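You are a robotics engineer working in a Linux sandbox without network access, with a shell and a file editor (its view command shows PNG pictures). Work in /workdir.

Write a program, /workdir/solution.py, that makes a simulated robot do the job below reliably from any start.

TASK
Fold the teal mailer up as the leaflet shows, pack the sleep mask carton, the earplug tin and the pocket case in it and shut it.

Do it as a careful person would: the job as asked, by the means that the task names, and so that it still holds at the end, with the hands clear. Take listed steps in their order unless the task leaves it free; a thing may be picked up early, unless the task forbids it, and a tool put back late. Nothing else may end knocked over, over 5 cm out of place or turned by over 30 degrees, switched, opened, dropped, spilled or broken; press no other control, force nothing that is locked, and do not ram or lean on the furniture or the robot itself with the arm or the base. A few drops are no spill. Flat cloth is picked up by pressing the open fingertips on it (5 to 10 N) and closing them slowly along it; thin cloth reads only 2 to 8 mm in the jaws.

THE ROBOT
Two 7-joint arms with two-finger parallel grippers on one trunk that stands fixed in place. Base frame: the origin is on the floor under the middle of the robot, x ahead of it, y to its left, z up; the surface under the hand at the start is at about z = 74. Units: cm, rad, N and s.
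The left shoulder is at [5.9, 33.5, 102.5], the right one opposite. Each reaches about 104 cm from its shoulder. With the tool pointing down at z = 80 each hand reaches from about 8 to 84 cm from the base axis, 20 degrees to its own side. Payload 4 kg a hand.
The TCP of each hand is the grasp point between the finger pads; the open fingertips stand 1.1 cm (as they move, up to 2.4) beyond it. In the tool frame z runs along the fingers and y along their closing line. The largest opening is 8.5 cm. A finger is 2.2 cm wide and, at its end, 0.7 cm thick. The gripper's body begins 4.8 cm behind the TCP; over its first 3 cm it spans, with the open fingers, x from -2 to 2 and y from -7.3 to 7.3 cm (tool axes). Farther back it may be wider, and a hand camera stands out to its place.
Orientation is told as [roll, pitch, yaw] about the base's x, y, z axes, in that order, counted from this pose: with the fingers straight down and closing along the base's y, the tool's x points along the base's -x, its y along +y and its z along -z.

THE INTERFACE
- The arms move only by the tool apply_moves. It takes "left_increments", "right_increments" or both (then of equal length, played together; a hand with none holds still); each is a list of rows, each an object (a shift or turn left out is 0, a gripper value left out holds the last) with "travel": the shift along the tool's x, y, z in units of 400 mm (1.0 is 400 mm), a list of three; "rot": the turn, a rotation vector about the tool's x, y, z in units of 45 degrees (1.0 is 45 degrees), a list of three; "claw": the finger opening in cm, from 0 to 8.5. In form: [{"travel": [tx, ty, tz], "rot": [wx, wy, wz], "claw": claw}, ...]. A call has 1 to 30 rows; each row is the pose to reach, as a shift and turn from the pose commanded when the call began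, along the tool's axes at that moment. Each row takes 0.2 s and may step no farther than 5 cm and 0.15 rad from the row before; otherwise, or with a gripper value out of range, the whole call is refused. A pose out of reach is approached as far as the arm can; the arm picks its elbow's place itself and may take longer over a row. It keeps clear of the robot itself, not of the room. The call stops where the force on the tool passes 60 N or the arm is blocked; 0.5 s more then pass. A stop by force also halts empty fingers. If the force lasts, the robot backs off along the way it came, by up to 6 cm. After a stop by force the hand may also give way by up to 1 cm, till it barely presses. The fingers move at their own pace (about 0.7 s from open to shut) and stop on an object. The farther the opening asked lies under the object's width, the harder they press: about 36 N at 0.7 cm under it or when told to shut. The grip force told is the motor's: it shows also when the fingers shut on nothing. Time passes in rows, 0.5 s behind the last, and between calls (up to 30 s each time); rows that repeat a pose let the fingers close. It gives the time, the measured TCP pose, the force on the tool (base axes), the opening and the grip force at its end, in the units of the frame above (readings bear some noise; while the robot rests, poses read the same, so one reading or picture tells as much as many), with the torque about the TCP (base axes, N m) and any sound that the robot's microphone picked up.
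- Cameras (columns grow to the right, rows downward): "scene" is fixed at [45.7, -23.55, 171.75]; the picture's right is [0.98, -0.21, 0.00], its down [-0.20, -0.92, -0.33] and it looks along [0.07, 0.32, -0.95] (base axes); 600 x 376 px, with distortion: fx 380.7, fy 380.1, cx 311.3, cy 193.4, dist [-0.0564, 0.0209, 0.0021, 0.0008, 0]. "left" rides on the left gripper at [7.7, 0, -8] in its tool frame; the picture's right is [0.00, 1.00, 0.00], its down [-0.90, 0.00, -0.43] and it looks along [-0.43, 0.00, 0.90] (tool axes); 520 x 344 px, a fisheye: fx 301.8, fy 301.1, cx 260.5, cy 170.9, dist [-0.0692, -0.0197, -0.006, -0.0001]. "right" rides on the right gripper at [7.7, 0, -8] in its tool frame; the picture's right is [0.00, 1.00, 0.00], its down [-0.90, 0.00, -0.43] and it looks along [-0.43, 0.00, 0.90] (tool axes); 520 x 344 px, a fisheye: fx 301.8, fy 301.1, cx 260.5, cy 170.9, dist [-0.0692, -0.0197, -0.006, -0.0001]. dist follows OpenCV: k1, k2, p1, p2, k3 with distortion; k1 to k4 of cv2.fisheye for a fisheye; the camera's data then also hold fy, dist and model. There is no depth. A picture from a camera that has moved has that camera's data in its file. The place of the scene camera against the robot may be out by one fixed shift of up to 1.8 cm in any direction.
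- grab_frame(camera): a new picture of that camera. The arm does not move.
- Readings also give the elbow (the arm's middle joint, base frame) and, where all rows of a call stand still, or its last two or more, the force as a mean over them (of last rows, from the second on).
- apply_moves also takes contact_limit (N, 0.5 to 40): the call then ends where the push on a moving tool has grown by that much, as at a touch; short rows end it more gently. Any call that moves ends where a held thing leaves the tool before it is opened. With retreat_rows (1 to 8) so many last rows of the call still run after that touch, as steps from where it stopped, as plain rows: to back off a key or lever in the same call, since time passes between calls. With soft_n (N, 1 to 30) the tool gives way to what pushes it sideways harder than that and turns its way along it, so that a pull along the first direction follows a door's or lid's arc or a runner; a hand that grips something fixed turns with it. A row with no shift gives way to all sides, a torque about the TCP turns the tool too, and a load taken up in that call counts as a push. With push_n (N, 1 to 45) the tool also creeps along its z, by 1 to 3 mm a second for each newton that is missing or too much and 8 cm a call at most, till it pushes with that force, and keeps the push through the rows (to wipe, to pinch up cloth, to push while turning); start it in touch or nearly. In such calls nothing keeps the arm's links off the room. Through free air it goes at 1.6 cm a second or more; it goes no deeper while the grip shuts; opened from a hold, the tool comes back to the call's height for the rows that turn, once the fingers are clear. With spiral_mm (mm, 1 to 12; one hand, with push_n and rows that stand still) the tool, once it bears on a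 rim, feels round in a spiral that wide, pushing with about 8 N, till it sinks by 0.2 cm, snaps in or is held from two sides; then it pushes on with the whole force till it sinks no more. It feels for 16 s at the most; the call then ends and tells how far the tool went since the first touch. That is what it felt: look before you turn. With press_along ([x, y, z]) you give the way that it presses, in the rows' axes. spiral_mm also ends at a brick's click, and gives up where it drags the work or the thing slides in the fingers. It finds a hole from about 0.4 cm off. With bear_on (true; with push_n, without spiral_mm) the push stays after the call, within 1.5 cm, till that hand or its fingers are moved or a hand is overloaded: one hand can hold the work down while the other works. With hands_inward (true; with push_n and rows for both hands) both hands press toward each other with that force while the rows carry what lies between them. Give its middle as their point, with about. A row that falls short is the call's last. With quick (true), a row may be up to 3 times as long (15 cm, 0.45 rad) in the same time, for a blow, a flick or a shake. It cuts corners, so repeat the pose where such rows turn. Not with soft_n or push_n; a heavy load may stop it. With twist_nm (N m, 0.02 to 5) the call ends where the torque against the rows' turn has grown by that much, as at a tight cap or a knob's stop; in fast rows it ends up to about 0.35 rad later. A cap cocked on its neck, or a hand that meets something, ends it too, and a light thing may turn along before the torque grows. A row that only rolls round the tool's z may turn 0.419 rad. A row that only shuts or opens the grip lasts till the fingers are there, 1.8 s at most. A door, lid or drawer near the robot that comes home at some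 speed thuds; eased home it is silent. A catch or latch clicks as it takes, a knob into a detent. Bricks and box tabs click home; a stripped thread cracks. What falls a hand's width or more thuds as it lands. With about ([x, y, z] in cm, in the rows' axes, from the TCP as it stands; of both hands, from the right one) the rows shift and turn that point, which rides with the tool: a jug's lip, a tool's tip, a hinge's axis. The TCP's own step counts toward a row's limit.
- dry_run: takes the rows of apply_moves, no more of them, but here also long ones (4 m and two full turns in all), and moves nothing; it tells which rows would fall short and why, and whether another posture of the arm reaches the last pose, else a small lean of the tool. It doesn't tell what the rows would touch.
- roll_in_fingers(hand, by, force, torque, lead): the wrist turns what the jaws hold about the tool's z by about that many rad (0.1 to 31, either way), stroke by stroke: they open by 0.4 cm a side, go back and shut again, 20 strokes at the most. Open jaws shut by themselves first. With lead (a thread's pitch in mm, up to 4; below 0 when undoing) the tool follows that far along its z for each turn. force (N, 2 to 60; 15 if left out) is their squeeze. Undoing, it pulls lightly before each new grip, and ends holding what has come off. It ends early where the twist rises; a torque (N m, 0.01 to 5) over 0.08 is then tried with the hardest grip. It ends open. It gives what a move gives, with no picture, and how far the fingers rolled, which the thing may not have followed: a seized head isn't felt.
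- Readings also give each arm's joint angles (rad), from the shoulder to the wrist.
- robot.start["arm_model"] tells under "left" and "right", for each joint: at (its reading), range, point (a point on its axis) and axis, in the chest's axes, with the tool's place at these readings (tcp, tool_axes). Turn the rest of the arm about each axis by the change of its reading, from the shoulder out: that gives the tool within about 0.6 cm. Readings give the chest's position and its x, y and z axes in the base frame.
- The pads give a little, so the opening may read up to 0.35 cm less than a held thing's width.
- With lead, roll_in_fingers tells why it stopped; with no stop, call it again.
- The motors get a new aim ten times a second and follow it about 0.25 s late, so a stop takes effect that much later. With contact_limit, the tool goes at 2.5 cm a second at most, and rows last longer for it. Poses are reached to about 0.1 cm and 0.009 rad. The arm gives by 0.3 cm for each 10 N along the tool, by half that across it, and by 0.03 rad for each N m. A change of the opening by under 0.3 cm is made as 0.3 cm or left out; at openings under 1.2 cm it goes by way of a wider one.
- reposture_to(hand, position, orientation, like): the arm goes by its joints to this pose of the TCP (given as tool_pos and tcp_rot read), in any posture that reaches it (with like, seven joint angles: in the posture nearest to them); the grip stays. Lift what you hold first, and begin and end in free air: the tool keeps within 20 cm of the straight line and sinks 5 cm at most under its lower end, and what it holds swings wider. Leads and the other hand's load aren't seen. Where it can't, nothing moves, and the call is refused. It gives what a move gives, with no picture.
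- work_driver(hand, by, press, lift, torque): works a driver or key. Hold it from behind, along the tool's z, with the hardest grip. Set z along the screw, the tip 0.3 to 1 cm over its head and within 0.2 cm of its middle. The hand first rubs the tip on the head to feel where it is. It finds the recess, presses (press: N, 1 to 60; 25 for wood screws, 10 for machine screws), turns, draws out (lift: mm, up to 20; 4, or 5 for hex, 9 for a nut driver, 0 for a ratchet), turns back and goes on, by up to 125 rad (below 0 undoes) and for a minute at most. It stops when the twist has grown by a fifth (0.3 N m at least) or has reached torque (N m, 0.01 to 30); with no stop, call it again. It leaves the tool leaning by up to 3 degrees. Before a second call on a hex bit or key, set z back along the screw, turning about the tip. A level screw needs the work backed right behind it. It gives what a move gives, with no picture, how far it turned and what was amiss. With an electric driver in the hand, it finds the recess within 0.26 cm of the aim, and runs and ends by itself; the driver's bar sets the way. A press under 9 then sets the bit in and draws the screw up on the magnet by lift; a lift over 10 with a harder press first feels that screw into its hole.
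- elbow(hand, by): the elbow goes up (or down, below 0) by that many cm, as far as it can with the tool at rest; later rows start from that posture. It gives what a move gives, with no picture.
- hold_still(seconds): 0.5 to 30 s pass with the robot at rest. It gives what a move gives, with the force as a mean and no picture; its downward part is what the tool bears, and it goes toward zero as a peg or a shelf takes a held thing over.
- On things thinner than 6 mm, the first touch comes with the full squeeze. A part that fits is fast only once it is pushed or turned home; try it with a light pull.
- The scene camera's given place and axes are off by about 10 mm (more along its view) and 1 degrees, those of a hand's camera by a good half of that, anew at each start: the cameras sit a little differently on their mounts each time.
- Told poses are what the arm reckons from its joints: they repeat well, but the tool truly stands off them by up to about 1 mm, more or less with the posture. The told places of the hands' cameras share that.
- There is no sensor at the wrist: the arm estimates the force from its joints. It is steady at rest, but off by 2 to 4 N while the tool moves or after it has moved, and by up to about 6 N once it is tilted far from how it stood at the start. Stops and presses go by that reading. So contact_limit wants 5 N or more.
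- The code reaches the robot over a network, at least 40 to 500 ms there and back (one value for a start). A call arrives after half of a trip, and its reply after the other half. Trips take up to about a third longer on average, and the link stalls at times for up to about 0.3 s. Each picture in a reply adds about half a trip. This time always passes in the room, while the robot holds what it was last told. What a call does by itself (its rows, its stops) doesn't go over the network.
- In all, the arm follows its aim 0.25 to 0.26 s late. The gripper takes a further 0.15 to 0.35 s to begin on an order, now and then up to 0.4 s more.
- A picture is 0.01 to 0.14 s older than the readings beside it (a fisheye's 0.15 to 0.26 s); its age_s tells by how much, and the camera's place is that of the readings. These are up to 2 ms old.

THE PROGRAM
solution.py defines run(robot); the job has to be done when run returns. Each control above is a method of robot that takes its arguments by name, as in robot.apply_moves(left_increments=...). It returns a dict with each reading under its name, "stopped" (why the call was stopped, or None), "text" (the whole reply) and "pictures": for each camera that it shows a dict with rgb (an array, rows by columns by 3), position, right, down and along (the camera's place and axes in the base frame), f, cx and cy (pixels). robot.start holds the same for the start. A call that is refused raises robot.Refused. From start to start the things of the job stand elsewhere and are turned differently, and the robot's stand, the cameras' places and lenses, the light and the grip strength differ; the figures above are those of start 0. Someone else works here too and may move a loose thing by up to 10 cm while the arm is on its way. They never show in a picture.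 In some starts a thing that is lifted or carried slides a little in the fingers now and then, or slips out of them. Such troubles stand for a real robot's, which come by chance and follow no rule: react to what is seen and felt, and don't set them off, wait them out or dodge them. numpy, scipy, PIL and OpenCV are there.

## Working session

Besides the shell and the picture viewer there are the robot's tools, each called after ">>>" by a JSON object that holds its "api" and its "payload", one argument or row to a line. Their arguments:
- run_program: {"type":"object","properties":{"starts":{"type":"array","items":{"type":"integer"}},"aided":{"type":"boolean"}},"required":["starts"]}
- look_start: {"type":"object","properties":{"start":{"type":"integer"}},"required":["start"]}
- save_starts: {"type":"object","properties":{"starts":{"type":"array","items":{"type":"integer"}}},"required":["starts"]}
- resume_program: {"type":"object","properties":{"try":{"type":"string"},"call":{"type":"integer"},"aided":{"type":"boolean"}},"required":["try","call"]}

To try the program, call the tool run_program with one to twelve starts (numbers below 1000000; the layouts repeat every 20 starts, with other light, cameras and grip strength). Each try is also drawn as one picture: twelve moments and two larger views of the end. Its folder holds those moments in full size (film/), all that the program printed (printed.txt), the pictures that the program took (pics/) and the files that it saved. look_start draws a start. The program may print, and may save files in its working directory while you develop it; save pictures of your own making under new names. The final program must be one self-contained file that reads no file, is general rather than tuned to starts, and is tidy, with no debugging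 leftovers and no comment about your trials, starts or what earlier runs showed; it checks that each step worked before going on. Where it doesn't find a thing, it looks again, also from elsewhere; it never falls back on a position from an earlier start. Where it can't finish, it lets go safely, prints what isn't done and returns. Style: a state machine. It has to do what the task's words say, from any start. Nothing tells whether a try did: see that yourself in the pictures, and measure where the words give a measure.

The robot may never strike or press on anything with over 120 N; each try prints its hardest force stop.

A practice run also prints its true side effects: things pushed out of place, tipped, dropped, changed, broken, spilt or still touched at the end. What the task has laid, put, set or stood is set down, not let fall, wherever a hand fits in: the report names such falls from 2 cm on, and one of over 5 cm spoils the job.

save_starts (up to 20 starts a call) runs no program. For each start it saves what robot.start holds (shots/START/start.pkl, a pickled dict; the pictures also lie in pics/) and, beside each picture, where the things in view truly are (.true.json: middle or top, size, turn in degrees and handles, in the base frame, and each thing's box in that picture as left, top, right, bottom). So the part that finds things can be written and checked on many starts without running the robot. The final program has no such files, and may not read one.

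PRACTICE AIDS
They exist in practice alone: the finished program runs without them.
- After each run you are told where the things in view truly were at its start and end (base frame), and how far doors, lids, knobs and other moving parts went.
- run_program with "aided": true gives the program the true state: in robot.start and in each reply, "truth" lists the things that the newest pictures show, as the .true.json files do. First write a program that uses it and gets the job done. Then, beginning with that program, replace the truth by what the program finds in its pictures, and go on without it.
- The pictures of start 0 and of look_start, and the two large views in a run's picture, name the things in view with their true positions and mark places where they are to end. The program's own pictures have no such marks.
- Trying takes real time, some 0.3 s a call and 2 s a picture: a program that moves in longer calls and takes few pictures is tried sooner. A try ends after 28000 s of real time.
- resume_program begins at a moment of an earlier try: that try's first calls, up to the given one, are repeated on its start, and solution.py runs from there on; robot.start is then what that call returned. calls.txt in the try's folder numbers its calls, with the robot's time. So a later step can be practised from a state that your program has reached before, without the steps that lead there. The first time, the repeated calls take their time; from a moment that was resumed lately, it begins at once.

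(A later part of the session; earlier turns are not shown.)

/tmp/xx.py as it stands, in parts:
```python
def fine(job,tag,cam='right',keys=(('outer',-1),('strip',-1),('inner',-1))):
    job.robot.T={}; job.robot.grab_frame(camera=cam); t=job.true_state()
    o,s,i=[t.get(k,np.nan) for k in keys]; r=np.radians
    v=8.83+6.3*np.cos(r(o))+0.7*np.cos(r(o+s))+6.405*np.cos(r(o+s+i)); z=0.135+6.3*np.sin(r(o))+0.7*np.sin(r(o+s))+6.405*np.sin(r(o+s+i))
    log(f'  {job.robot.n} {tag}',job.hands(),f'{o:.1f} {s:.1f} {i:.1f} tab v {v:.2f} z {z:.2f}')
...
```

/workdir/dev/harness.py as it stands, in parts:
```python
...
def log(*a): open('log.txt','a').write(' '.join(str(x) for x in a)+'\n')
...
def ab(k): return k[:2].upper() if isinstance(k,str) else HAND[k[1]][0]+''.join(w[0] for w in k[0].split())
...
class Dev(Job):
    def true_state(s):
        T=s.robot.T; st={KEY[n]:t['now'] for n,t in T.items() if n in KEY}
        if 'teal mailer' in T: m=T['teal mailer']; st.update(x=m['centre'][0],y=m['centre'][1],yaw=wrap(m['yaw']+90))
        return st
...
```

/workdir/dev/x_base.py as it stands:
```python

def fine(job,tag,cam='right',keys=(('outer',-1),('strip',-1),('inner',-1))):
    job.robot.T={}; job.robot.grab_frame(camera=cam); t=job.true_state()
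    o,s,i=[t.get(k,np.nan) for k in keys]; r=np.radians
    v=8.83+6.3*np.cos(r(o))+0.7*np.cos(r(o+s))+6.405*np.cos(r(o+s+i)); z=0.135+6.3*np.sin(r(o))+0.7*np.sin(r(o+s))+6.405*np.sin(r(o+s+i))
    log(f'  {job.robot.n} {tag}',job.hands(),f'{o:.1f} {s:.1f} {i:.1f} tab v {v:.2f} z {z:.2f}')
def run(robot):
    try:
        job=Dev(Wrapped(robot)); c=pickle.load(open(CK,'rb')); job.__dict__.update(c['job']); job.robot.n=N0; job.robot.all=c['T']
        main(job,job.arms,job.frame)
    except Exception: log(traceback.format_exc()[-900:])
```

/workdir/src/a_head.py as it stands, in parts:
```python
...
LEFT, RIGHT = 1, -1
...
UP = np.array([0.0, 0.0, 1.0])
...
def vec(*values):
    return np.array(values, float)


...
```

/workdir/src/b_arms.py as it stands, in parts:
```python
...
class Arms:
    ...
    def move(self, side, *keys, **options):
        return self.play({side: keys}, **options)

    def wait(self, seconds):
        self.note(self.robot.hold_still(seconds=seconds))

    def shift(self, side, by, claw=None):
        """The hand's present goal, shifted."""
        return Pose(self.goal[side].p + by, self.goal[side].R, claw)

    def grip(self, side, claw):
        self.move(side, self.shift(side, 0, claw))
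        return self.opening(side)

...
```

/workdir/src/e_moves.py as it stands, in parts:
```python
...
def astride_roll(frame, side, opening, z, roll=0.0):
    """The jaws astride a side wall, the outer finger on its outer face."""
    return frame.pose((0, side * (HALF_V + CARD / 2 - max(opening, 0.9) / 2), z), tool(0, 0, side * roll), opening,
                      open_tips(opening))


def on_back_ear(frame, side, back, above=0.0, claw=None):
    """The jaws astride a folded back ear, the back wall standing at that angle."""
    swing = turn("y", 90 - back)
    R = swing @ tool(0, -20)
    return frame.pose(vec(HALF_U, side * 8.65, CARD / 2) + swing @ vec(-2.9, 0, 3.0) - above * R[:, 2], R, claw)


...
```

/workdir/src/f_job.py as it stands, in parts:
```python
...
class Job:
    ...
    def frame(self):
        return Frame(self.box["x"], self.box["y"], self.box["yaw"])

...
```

```bash
cd /workdir; cat > /tmp/x.py <<'EOF'
CK='/workdir/runs/072_start0/ckpt0125.pkl'; N0=145
def main(job,arms,frame):
    side=RIGHT
    fine(job,'start'); job.robot.grab_frame(camera='left'); log({ab(k):round(v,1) for k,v in job.true_state().items()})
    for o,z in ((4.6,1.6),(3.8,1.0),(3.0,0.9)):
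        arms.move(side,astride_roll(frame,side,o,z),step=0.5)
        fine(job,f'{o}')
EOF
cat dev/x_base.py /tmp/x.py > /tmp/xx.py; dev/mk "PEEK=[]" /tmp/xx.py; cat runs/069*/log.txt runs/068*/log.txt | cut -c1-200 | head -30; grep -A14 "== roll_right" runs/067*/log.txt | cut -c1-200
```

```text
  177 0 |l[2.6 8.5 3.1] F[ 2. -1.  6.] o0.32 |r[ 0.  -8.5  2.5] F[2. 1. 6.] o0.95 90.0 69.6 110.4 tab v 8.17 z 0.27
  179 wait |l[2.6 8.5 3.1] F[ 2. -1.  5.] o0.32 |r[ 0.  -8.5  2.5] F[2. 1. 6.] o0.95 90.0 69.7 110.4 tab v 8.18 z 0.27
  181 down |l[2.6 8.5 3.1] F[ 3. -1.  5.] o0.32 |r[ 0.  -8.5  2.5] F[-1. -4. 21.] o0.95 90.0 69.8 110.3 tab v 8.18 z 0.27
  183 wait |l[2.6 8.5 3.1] F[ 3. -0.  5.] o0.32 |r[ 0.  -8.5  2.5] F[-1. -4. 20.] o0.95 90.0 69.9 110.2 tab v 8.18 z 0.27
  185 1.25 |l[2.6 8.5 3.1] F[ 2. -0.  6.] o0.27 |r[ 0.  -8.6  2.5] F[ 1. -2. -2.] o1.24 89.8 69.5 107.9 tab v 7.88 z 0.29
  187 wait |l[2.6 8.5 3.1] F[ 2. -0.  6.] o0.27 |r[ 0.  -8.5  2.5] F[ 2. -1. -2.] o1.24 89.8 69.5 107.9 tab v 7.88 z 0.29
  189 down |l[2.6 8.5 3.1] F[ 2. -1.  6.] o0.32 |r[-0.  -8.4  0.6] F[ 2. -1.  3.] o1.28 89.8 69.6 107.9 tab v 7.90 z 0.28
  191 1.6 |l[2.5 8.5 3.1] F[ 2. -0.  6.] o0.27 |r[-0.  -8.6  0.4] F[ 1. -2. -0.] o1.56 89.8 69.6 107.8 tab v 7.88 z 0.28
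  193 wait |l[2.5 8.5 3.1] F[2. 0. 6.] o0.27 |r[-0.  -8.5  0.5] F[ 0. -2. -0.] o1.56 89.8 69.6 107.7 tab v 7.87 z 0.28
  195 open |l[2.5 8.5 3.1] F[2. 0. 6.] o0.27 |r[-0.  -8.5  0.5] F[ 1. -2. -0.] o2.96 89.8 69.6 107.6 tab v 7.86 z 0.29
  197 wait |l[2.5 8.6 3.1] F[2. 0. 6.] o0.27 |r[-0.  -8.5  0.5] F[ 1. -2. -0.] o2.96 89.8 69.6 107.5 tab v 7.85 z 0.29
  199 off |l[2.5 8.6 3.1] F[2. 0. 6.] o0.27 |r[-0.1 -8.4  8.5] F[-0. -2. -2.] o2.96 89.8 69.6 107.4 tab v 7.84 z 0.29
  201 above |l[2.5 8.6 3.1] F[2. 0. 6.] o0.27 |r[-0.  -8.3  7.8] F[ 1. -2. -1.] o0.00 89.8 69.6 107.4 tab v 7.84 z 0.29
  203 press 6.5 |l[2.6 8.6 3.1] F[2. 0. 6.] o0.27 |r[-0.  -8.3  6.8] F[-1. -3.  9.] o0.00 89.8 69.9 107.0 tab v 7.83 z 0.28
  205 press 5.9 |l[2.5 8.6 3.1] F[3. 0. 5.] o0.27 |r[-0.  -8.3  6.8] F[-3. -6. 16.] o0.00 89.8 70.1 106.8 tab v 7.83 z 0.28
  207 press 5.4 |l[2.5 8.6 3.1] F[3. 0. 5.] o0.27 |r[-0.  -8.2  6.7] F[-4. -8. 23.] o0.00 89.8 70.3 106.6 tab v 7.83 z 0.28
  209 press 4.8 |l[2.5 8.6 3.1] F[3. 1. 5.] o0.27 |r[ 0.  -8.2  6.7] F[ -5. -10.  31.] o0.00 89.8 70.4 106.4 tab v 7.81 z 0.28
  211 free |l[2.5 8.6 3.1] F[2. 1. 5.] o0.27 |r[-0.  -8.3  7. ] F[ 2. -2. -2.] o0.00 89.7 69.8 106.9 tab v 7.81 z 0.29
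  176 start |l[2.5 8.5 3.1] F[ 2. -1.  6.] o0.32 |r[ 0.1 -8.2  2.5] F[1. 2. 3.] o1.80 89.1 80.5 87.9 tab v 6.85 z 0.31
  178 1.2 1.9 |l[2.5 8.5 3.1] F[ 3. -1.  6.] o0.32 |r[ 0.1 -8.2  2.5] F[ 1.  2. 10.] o1.80 89.1 80.2 88.3 tab v 6.87 z 0.31
  180 1.2 1.6 |l[2.5 8.5 3.1] F[ 3. -1.  6.] o0.32 |r[ 0.1 -8.2  2.5] F[ 0.  0. 14.] o1.80 89.1 80.0 88.6 tab v 6.88 z 0.31
  182 wait |l[2.5 8.5 3.1] F[ 3. -1.  6.] o0.32 |r[ 0.1 -8.2  2.5] F[ 0.  0. 14.] o1.80 89.1 79.5 89.3 tab v 6.90 z 0.31
  184 wait |l[2.5 8.5 3.1] F[ 3. -1.  6.] o0.32 |r[ 0.1 -8.2  2.5] F[ 0. -0. 14.] o1.80 89.1 79.1 90.0 tab v 6.93 z 0.31
  186 wait |l[2.5 8.5 3.1] F[ 3. -1.  6.] o0.32 |r[ 0.1 -8.3  2.5] F[ 0. -0. 14.] o1.77 89.1 78.6 90.6 tab v 6.95 z 0.31
  188 wait |l[2.5 8.5 3.1] F[ 3. -1.  6.] o0.32 |r[ 0.1 -8.3  2.5] F[ 0. -0. 14.] o1.77 89.1 78.2 91.3 tab v 6.98 z 0.31
  190 wait |l[2.5 8.5 3.1] F[ 3. -1.  6.] o0.32 |r[ 0.1 -8.3  2.5] F[ 0. -0. 14.] o1.72 89.1 77.9 91.8 tab v 7.00 z 0.31
  192 wait |l[2.5 8.5 3.1] F[ 3. -1.  6.] o0.32 |r[ 0.1 -8.3  2.5] F[ 0.  0. 14.] o1.72 89.1 77.5 92.4 tab v 7.03 z 0.31
  194 wait |l[2.6 8.5 3.1] F[ 3. -1.  6.] o0.32 |r[ 0.1 -8.3  2.5] F[ 0. -0. 14.] o1.72 89.2 77.1 93.0 tab v 7.05 z 0.31
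  196 wait |l[2.6 8.5 3.1] F[ 3. -1.  6.] o0.32 |r[ 0.1 -8.3  2.5] F[ 0. -0. 14.] o1.68 89.2 76.8 93.5 tab v 7.07 z 0.31
  198 down 1.2 |l[2.6 8.5 3.1] F[ 3. -0.  6.] o0.32 |r[ 0.1 -8.2  2.2] F[-2. -2. 16.] o1.72 89.2 76.6 93.8 tab v 7.08 z 0.31
138 == roll_right_side t=374
  146 half |l[-5.7  3.3  3.1] F[ 1.  1. -2.] o0.32 |r[-0.  -7.4  6.2] F[-0. -2.  4.] o5.12 [45.1, 26.6, 74.2] 0 t 0 rs60 ri34 ro90 rfe90 rbe100 lo4
  153 pinched |l[4.2 8.7 4.1] F[1. 0. 1.] o0.27 |r[-0.  -7.4  6.2] F[ 1. -3.  3.] o5.08 [45.1, 26.7, 74.1] 0 t 0 lbe90 ri37
  157 upright |l[2.6 8.7 3.1] F[4. 2. 5.] o0.27 |r[ 0.  -7.5  6.1] F[ 1. -2.  2.] o5.03 [45.1, 26.7, 74.1] 1 t 0 rs63 ri34 rbe90
  160 3.5 |l[2.6 8.7 3.1] F[3. 2. 5.] o0.27 |r[-0.  -7.5  3.2] F[-0. -1.  2.] o5.08 [45.1, 26.7, 74.1] 1 t 0 rs98 ri36 ba91
  163 o3 |l[2.6 8.6 3.1] F[3. 1. 5.] o0.27 |r[ 0.1 -7.4  2.3] F[ 1. -1.  0.] o2.99 [45.2, 26.6, 74.1] 1 t 0 ri54
  166 o2.4 |l[2.5 8.5 3.1] F[2. 0. 6.] o0.27 |r[ 0.  -7.8  2.3] F[ 2. -1. -2.] o2.45 [45.1, 26.5, 74.2] 1 t 0 ri62
  169 o1.9 |l[2.5 8.5 3.1] F[2. 0. 6.] o0.32 |r[-0.1 -7.9  2.3] F[-1.  3. -2.] o2.28 [45.1, 26.5, 74.2] 1 t 0 ri67 rs95
  172 o1.5 |l[2.5 8.5 3.1] F[ 2. -1.  7.] o0.32 |r[-0.  -8.1  2.4] F[-1.  3. -0.] o2.04 [45.2, 26.4, 74.2] 1 t 0 ri78 rs87
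  175 o1.2 |l[2.5 8.5 3.1] F[ 2. -1.  6.] o0.32 |r[ 0.1 -8.2  2.5] F[1. 2. 3.] o1.80 [45.2, 26.4, 74.1] 1 t 0 ri88 rs80
  178 o0 |l[2.6 8.5 3.1] F[ 2. -1.  6.] o0.32 |r[ 0.1 -8.5  2.5] F[-1. -1.  9.] o0.95 [45.2, 26.5, 74.1] 1 t 0 ri110 rs70
  182 off |l[2.6 8.5 3.1] F[ 2. -1.  6.] o0.27 |r[-0.  -8.5  9.3] F[ 2. -3. -2.] o3.04 [45.2, 26.5, 74.2] 1 t 0 
  186 pressed 0 |l[2.6 8.6 3.1] F[ 3. -0.  5.] o0.27 |r[-0.  -8.1  6.6] F[-5. -9. 26.] o0.00 [45.3, 26.5, 74.1] 2 t 0 ri69 rs50 ro52
  192 look [46.4 26.6  1.5] err [ 1.1  0.1 -0.5] sup 0.56 ri 140/62 rs 80/51 li -13/-0 rbe 90/81 ro 50/51
  TROUBLE 192 ('outer', -1) stands at 51 degrees  
```

>>> {"api": "resume_program", "payload": {
  "try": "072_start0",
  "call": 145,
  "aided": true
}}

```text
start 0: the program ran to its end; ended at 358 s after 8 calls; force stops 0; side effects: order box lid is still touched; order box left back ear is still touched; order box right inner is still touched; order box right side is still touched; picture: runs/075_start0/film.png
truly, at the start (base frame, cm): teal mailer middle [48.2, 17.0, 74.1], turned -74.0 degrees; sleep mask carton middle [53.4, -15.0, 75.3], turned 28.0 degrees; teal mailer inside top [48.6, 17.1, 74.3], turned -74.0 degrees; earplug tin middle [56.7, -21.7, 75.3], turned 16.0 degrees; pocket case middle [60.1, -27.8, 75.3], turned 32.0 degrees; teal mailer back wall middle [56.7, 19.4, 74.1], turned to -0.0 degrees (shut 90.0, open 0.0); teal mailer left outer wall middle [45.0, 28.6, 74.1], turned to -0.0 degrees (shut 90.0, open 0.0); teal mailer left back ear middle [53.6, 29.9, 74.1], turned to 0.0 degrees (shut 90.0, open 0.0); teal mailer front wall middle [39.7, 14.7, 74.1], turned to 0.0 degrees (shut 90.0, open 0.0); teal mailer left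 wall top middle [44.0, 32.0, 74.1], turned to 0.0 degrees (shut 90.0, open 0.0); teal mailer left front ear middle [36.9, 25.3, 74.1], turned to -0.0 degrees (shut 90.0, open 0.0); teal mailer lid middle [65.0, 21.7, 74.1], turned to -0.0 degrees (shut 90.0, open 0.0); teal mailer right back ear middle [59.5, 8.8, 74.1], turned to 0.0 degrees (shut 90.0, open 0.0); teal mailer right outer wall middle [51.4, 5.5, 74.1], turned to -0.0 degrees (shut 90.0, open 0.0); teal mailer left lid wing middle [62.3, 31.4, 74.1], turned to 0.0 degrees (shut 90.0, open 0.0); teal mailer left inner wall middle [43.1, 35.3, 74.1], turned to 0.0 degrees (shut 90.0, open 0.0)
truly, at the end (base frame, cm): teal mailer middle [46.9, 14.1, 74.2], turned -90.0 degrees; sleep mask carton middle [53.4, -15.0, 75.3], turned 28.0 degrees; teal mailer inside top [47.3, 14.1, 74.4], turned -90.0 degrees; earplug tin middle [56.7, -21.7, 75.3], turned 16.0 degrees; pocket case middle [60.1, -27.8, 75.3], turned 32.0 degrees; teal mailer right inner wall middle [46.9, 6.9, 77.8], turned to 89.2 degrees (shut 90.0, open 0.0); teal mailer right outer wall middle [46.9, 5.2, 77.4], turned to 89.3 degrees (shut 90.0, open 0.0); teal mailer left back ear middle [49.9, 22.6, 77.1], turned to 89.7 degrees (shut 90.0, open 0.0); teal mailer right front ear middle [43.8, 5.6, 77.3], turned to 89.5 degrees (shut 90.0, open 0.0); teal mailer right wall top middle [46.9, 5.6, 80.7], turned to 72.7 degrees (shut 90.0, open 0.0); teal mailer left front ear middle [43.7, 22.8, 77.2], turned to 84.1 degrees (shut 90.0, open 0.0); teal mailer left outer wall middle [46.8, 26.1, 74.4], turned to 4.2 degrees (shut 90.0, open 0.0); teal mailer left lid wing middle [52.3, 24.2, 86.0], turned to 0.1 degrees (shut 90.0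, open 0.0); teal mailer left wall top middle [46.8, 29.6, 74.6], turned to 0.6 degrees (shut 90.0, open 0.0); teal mailer back wall middle [52.5, 14.1, 77.4], turned to 91.3 degrees (shut 90.0, open 0.0); teal mailer front wall middle [41.2, 14.1, 77.3], turned to 90.0 degrees (shut 90.0, open 0.0)
truly, parts that move: teal mailer back wall turns from 90 (shut) to 0 (open) degrees: -0 at the start, -0 to 91.3 on the way, 91.3 at the end; teal mailer left outer wall turns from 90 (shut) to 0 (open) degrees: -0 at the start, -0 to 4.2 on the way, 4.2 at the end; teal mailer left back ear turns from 90 (shut) to 0 (open) degrees: 0 at the start, 0 to 89.9 on the way, 89.7 at the end; teal mailer front wall turns from 90 (shut) to 0 (open) degrees: 0 at the start, 0 to 90 on the way, 90 at the end; teal mailer left wall top turns from 90 (shut) to 0 (open) degrees: 0 at the start, 0 to 0.6 on the way, 0.6 at the end; teal mailer left front ear turns from 90 (shut) to 0 (open) degrees: -0 at the start, -0 to 84.1 on the way, 84.1 at the end; teal mailer lid turns from 90 (shut) to 0 (open) degrees: -0 at the start, -0 to -0 on the way, -0 at the end; teal mailer right back ear turns from 90 (shut) to 0 (open) degrees: 0 at the start, 0 to 89.5 on the way, 89.5 at the end
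```

```bash
cd /workdir; dev/lg | cut -c1-400
```

```text
runs/075_start0
  146 start |l[2.6 8.7 3. ] F[0. 3. 4.] o0.27 |r[ 0.1 -7.5  3.3] F[-0. -1.  2.] o5.00 89.3 73.0 63.5 tab v 3.77 z 2.06
{'rs': 73.0, 'ri': 63.5, 'lbe': 89.8, 'ro': 89.3, 'rbe': 89.5, 'rfe': 89.5, 'lfe': 84.1, 'lo': 4.2, 'lw': 0.1, 'ls': 0.6, 'rw': -1.2, 'BA': 91.3, 'X': 47.0, 'Y': 14.2, 'YA': 0.0}
  149 4.6 |l[2.6 8.7 3. ] F[-1.  2.  3.] o0.27 |r[-0.1 -6.7  1.3] F[0. 1. 1.] o4.59 88.9 74.5 69.5 tab v 4.42 z 1.53
  151 3.8 |l[2.6 8.6 3. ] F[0. 2. 4.] o0.27 |r[-0.1 -7.1  0.8] F[ 0. -1.  3.] o3.84 89.2 73.4 79.9 tab v 5.29 z 0.96
  153 3.0 |l[2.5 8.6 3. ] F[-0.  1.  5.] o0.27 |r[-0.  -7.5  0.7] F[ 0. -2.  1.] o2.89 89.3 72.8 89.2 tab v 6.19 z 0.58
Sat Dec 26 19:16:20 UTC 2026
```

```bash
cd /workdir; cat > /tmp/x.py <<'EOF'
CK='/workdir/runs/072_start0/ckpt0125.pkl'; N0=145
def main(job,arms,frame):
    side=RIGHT
    def back(tag): fine(job,tag); log('     back',job.true_state().get('back'),job.robot.T.get('teal mailer',{}).get('centre'))
    arms.goal[LEFT]=arms.base[LEFT]=on_back_ear(frame,LEFT,94)
    for a in (92,90,88.5):
        arms.move(LEFT,on_back_ear(frame,LEFT,a)); back(a)
    for o,z in ((4.6,1.6),(3.8,1.0),(3.0,0.9),(2.3,0.9),(1.7,0.9),(1.3,0.9)):
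        arms.move(side,astride_roll(frame,side,o,z),step=0.5)
        fine(job,f'{o}')
    out=frame.axes@vec(0,side,0)
    for k in range(5):
        arms.move(side,arms.shift(side,0.2*out-0.08*UP)); arms.wait(1); fine(job,f'out {k} clicks {arms.clicks}')
        if arms.clicks: break
    arms.wait(3); back('wait')
    arms.grip(side,3); fine(job,'open')
EOF
cat dev/x_base.py /tmp/x.py > /tmp/xx.py; dev/mk "PEEK=[]" /tmp/xx.py
```

```text
(no output)
```

>>> {"api": "resume_program", "payload": {
  "try": "072_start0",
  "call": 145,
  "aided": true
}}

```text
start 0: the program ran to its end; ended at 389 s after 39 calls; force stops 0; side effects: order box left back ear is still touched; picture: runs/076_start0/film.png
truly, at the start (base frame, cm): teal mailer middle [48.2, 17.0, 74.1], turned -74.0 degrees; sleep mask carton middle [53.4, -15.0, 75.3], turned 28.0 degrees; teal mailer inside top [48.6, 17.1, 74.3], turned -74.0 degrees; earplug tin middle [56.7, -21.7, 75.3], turned 16.0 degrees; pocket case middle [60.1, -27.8, 75.3], turned 32.0 degrees; teal mailer back wall middle [56.7, 19.4, 74.1], turned to -0.0 degrees (shut 90.0, open 0.0); teal mailer left outer wall middle [45.0, 28.6, 74.1], turned to -0.0 degrees (shut 90.0, open 0.0); teal mailer left back ear middle [53.6, 29.9, 74.1], turned to 0.0 degrees (shut 90.0, open 0.0); teal mailer front wall middle [39.7, 14.7, 74.1], turned to 0.0 degrees (shut 90.0, open 0.0); teal mailer left wall top middle [44.0, 32.0, 74.1], turned to 0.0 degrees (shut 90.0, open 0.0); teal mailer left front ear middle [36.9, 25.3, 74.1], turned to -0.0 degrees (shut 90.0, open 0.0); teal mailer lid middle [65.0, 21.7, 74.1], turned to -0.0 degrees (shut 90.0, open 0.0); teal mailer right back ear middle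 [59.5, 8.8, 74.1], turned to 0.0 degrees (shut 90.0, open 0.0); teal mailer right outer wall middle [51.4, 5.5, 74.1], turned to -0.0 degrees (shut 90.0, open 0.0); teal mailer left lid wing middle [62.3, 31.4, 74.1], turned to 0.0 degrees (shut 90.0, open 0.0); teal mailer left inner wall middle [43.1, 35.3, 74.1], turned to 0.0 degrees (shut 90.0, open 0.0)
truly, at the end (base frame, cm): teal mailer middle [47.4, 14.0, 74.1], turned -87.0 degrees; sleep mask carton middle [53.4, -15.0, 75.3], turned 28.0 degrees; teal mailer inside top [47.8, 14.0, 74.3], turned -87.0 degrees; earplug tin middle [56.7, -21.7, 75.3], turned 16.0 degrees; pocket case middle [60.1, -27.8, 75.3], turned 32.0 degrees; teal mailer right outer wall middle [47.8, 5.1, 77.3], turned to 89.7 degrees (shut 90.0, open 0.0); teal mailer right inner wall middle [47.8, 5.9, 77.6], turned to 106.9 degrees (shut 90.0, open 0.0); teal mailer right front ear middle [44.7, 5.3, 77.2], turned to 89.5 degrees (shut 90.0, open 0.0); teal mailer left back ear middle [50.3, 22.7, 77.3], turned to 87.1 degrees (shut 90.0, open 0.0); teal mailer right wall top middle [47.8, 5.4, 80.6], turned to 69.6 degrees (shut 90.0, open 0.0); teal mailer right back ear middle [51.1, 5.6, 77.3], turned to 89.5 degrees (shut 90.0, open 0.0); teal mailer left front ear middle [43.8, 22.5, 77.2], turned to 84.1 degrees (shut 90.0, open 0.0); teal mailer left outer wall middle [46.8, 25.9, 74.4], turned to 4.1 degrees (shut 90.0, open 0.0); teal mailer left lid wing middle [53.4, 24.3, 85.9], turned to 0.1 degrees (shut 90.0, open 0.0); teal mailer left wall top middle [46.6, 29.4, 74.6], turned to 0.6 degrees (shut 90.0, open 0.0); teal mailer back wall middle [53.2, 14.2, 77.3], turned to 86.3 degrees (shut 90.0, open 0.0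)
truly, parts that move: teal mailer back wall turns from 90 (shut) to 0 (open) degrees: -0 at the start, -0 to 86.5 on the way, 86.3 at the end; teal mailer left outer wall turns from 90 (shut) to 0 (open) degrees: -0 at the start, -0 to 4.2 on the way, 4.1 at the end; teal mailer left back ear turns from 90 (shut) to 0 (open) degrees: 0 at the start, 0 to 89.9 on the way, 87.1 at the end; teal mailer front wall turns from 90 (shut) to 0 (open) degrees: 0 at the start, 0 to 90 on the way, 90 at the end; teal mailer left wall top turns from 90 (shut) to 0 (open) degrees: 0 at the start, 0 to 0.6 on the way, 0.6 at the end; teal mailer left front ear turns from 90 (shut) to 0 (open) degrees: -0 at the start, -0 to 84.1 on the way, 84.1 at the end; teal mailer lid turns from 90 (shut) to 0 (open) degrees: -0 at the start, -0 to -0 on the way, -0 at the end; teal mailer right back ear turns from 90 (shut) to 0 (open) degrees: 0 at the start, 0 to 89.5 on the way, 89.5 at the end
```

```bash
cd /workdir; dev/lg | cut -c1-200
```

```text
runs/076_start0
  147 92 |l[2.6 8.7 3.1] F[-1.  3.  2.] o0.27 |r[ 0.  -7.5  3.3] F[-0. -2.  2.] o5.00 86.8 74.6 62.1 tab v 3.87 z 2.24
     back None [47.0, 14.2, 74.1]
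  149 90 |l[2.7 8.7 3.2] F[-2.  2.  2.] o0.27 |r[ 0.1 -7.5  3.3] F[-0. -2.  1.] o5.00 86.3 74.6 61.6 tab v 3.85 z 2.32
     back None [47.0, 14.2, 74.1]
  151 88.5 |l[2.9 8.6 3.3] F[-1.  2.  1.] o0.27 |r[ 0.1 -7.5  3.3] F[-0. -1.  1.] o5.00 86.3 74.7 61.4 tab v 3.84 z 2.33
     back None [47.0, 14.1, 74.1]
  153 4.6 |l[2.9 8.6 3.3] F[-2.  1.  1.] o0.27 |r[-0.1 -6.7  1.3] F[-0.  0.  1.] o4.62 88.5 85.2 58.8 tab v 4.40 z 1.43
  155 3.8 |l[2.9 8.6 3.3] F[-1.  1.  1.] o0.27 |r[-0.1 -7.1  0.8] F[-1. -0.  1.] o3.67 89.7 91.4 62.9 tab v 5.36 z 0.66
  157 3.0 |l[2.9 8.6 3.3] F[-1.  1.  2.] o0.27 |r[-0.  -7.5  0.8] F[-1. -0.  2.] o2.89 89.5 96.9 64.0 tab v 6.04 z 0.32
   ! 158 ['stopped in row 1 (right hand): the held thing left the tool; the commanded pose is now the measured one']
  160 2.3 |l[2.9 8.6 3.3] F[-2.  1.  2.] o0.27 |r[-0.  -7.8  0.9] F[-2.  0.  0.] o2.35 89.0 85.3 80.7 tab v 6.59 z 0.32
  162 1.7 |l[2.9 8.6 3.3] F[-2.  1.  3.] o0.27 |r[-0.  -8.1  1. ] F[-1. -2.  1.] o1.63 89.4 72.4 100.8 tab v 7.41 z 0.30
  164 1.3 |l[2.9 8.6 3.3] F[-2.  0.  3.] o0.27 |r[-0.  -8.2  1. ] F[0. 2. 0.] o1.50 89.5 70.9 103.7 tab v 7.57 z 0.30
  167 out 0 clicks 0 |l[2.8 8.5 3.3] F[-2.  0.  3.] o0.27 |r[-0.  -8.3  1. ] F[-0.  3.  1.] o1.43 89.6 70.5 104.5 tab v 7.61 z 0.30
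  170 out 1 clicks 0 |l[2.8 8.5 3.3] F[-2. -0.  3.] o0.27 |r[ 0.  -8.4  0.9] F[1. 4. 2.] o1.39 89.6 70.3 105.0 tab v 7.65 z 0.30
  173 out 2 clicks 0 |l[2.8 8.4 3.3] F[-3. -2.  4.] o0.31 |r[ 0.1 -8.6  0.9] F[1. 5. 1.] o1.36 89.7 69.9 105.8 tab v 7.69 z 0.29
   ! 174 ['stopped in row 1 (right hand): the held thing left the tool; the commanded pose is now the measured one']
  177 out 3 clicks 0 |l[2.8 8.3 3.3] F[-4. -4.  4.] o0.31 |r[ 0.1 -8.8  0.9] F[0. 5. 3.] o1.36 89.7 69.7 106.3 tab v 7.73 z 0.29
  180 out 4 clicks 0 |l[2.8 8.3 3.3] F[-4. -4.  4.] o0.31 |r[ 0.  -8.8  0.9] F[1. 6. 4.] o1.36 89.7 69.6 106.6 tab v 7.75 z 0.29
  182 wait |l[2.8 8.3 3.3] F[-4. -4.  4.] o0.31 |r[ 0.  -8.8  0.9] F[1. 6. 4.] o1.36 89.7 69.6 106.9 tab v 7.78 z 0.29
     back 86.1 [47.0, 13.6, 74.1]
  184 open |l[2.9 8.7 3.3] F[-2.  2.  2.] o0.27 |r[ 0.1 -8.7  0.9] F[ 0.  0. -0.] o2.99 89.7 69.6 106.9 tab v 7.78 z 0.29
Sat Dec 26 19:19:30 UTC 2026
```

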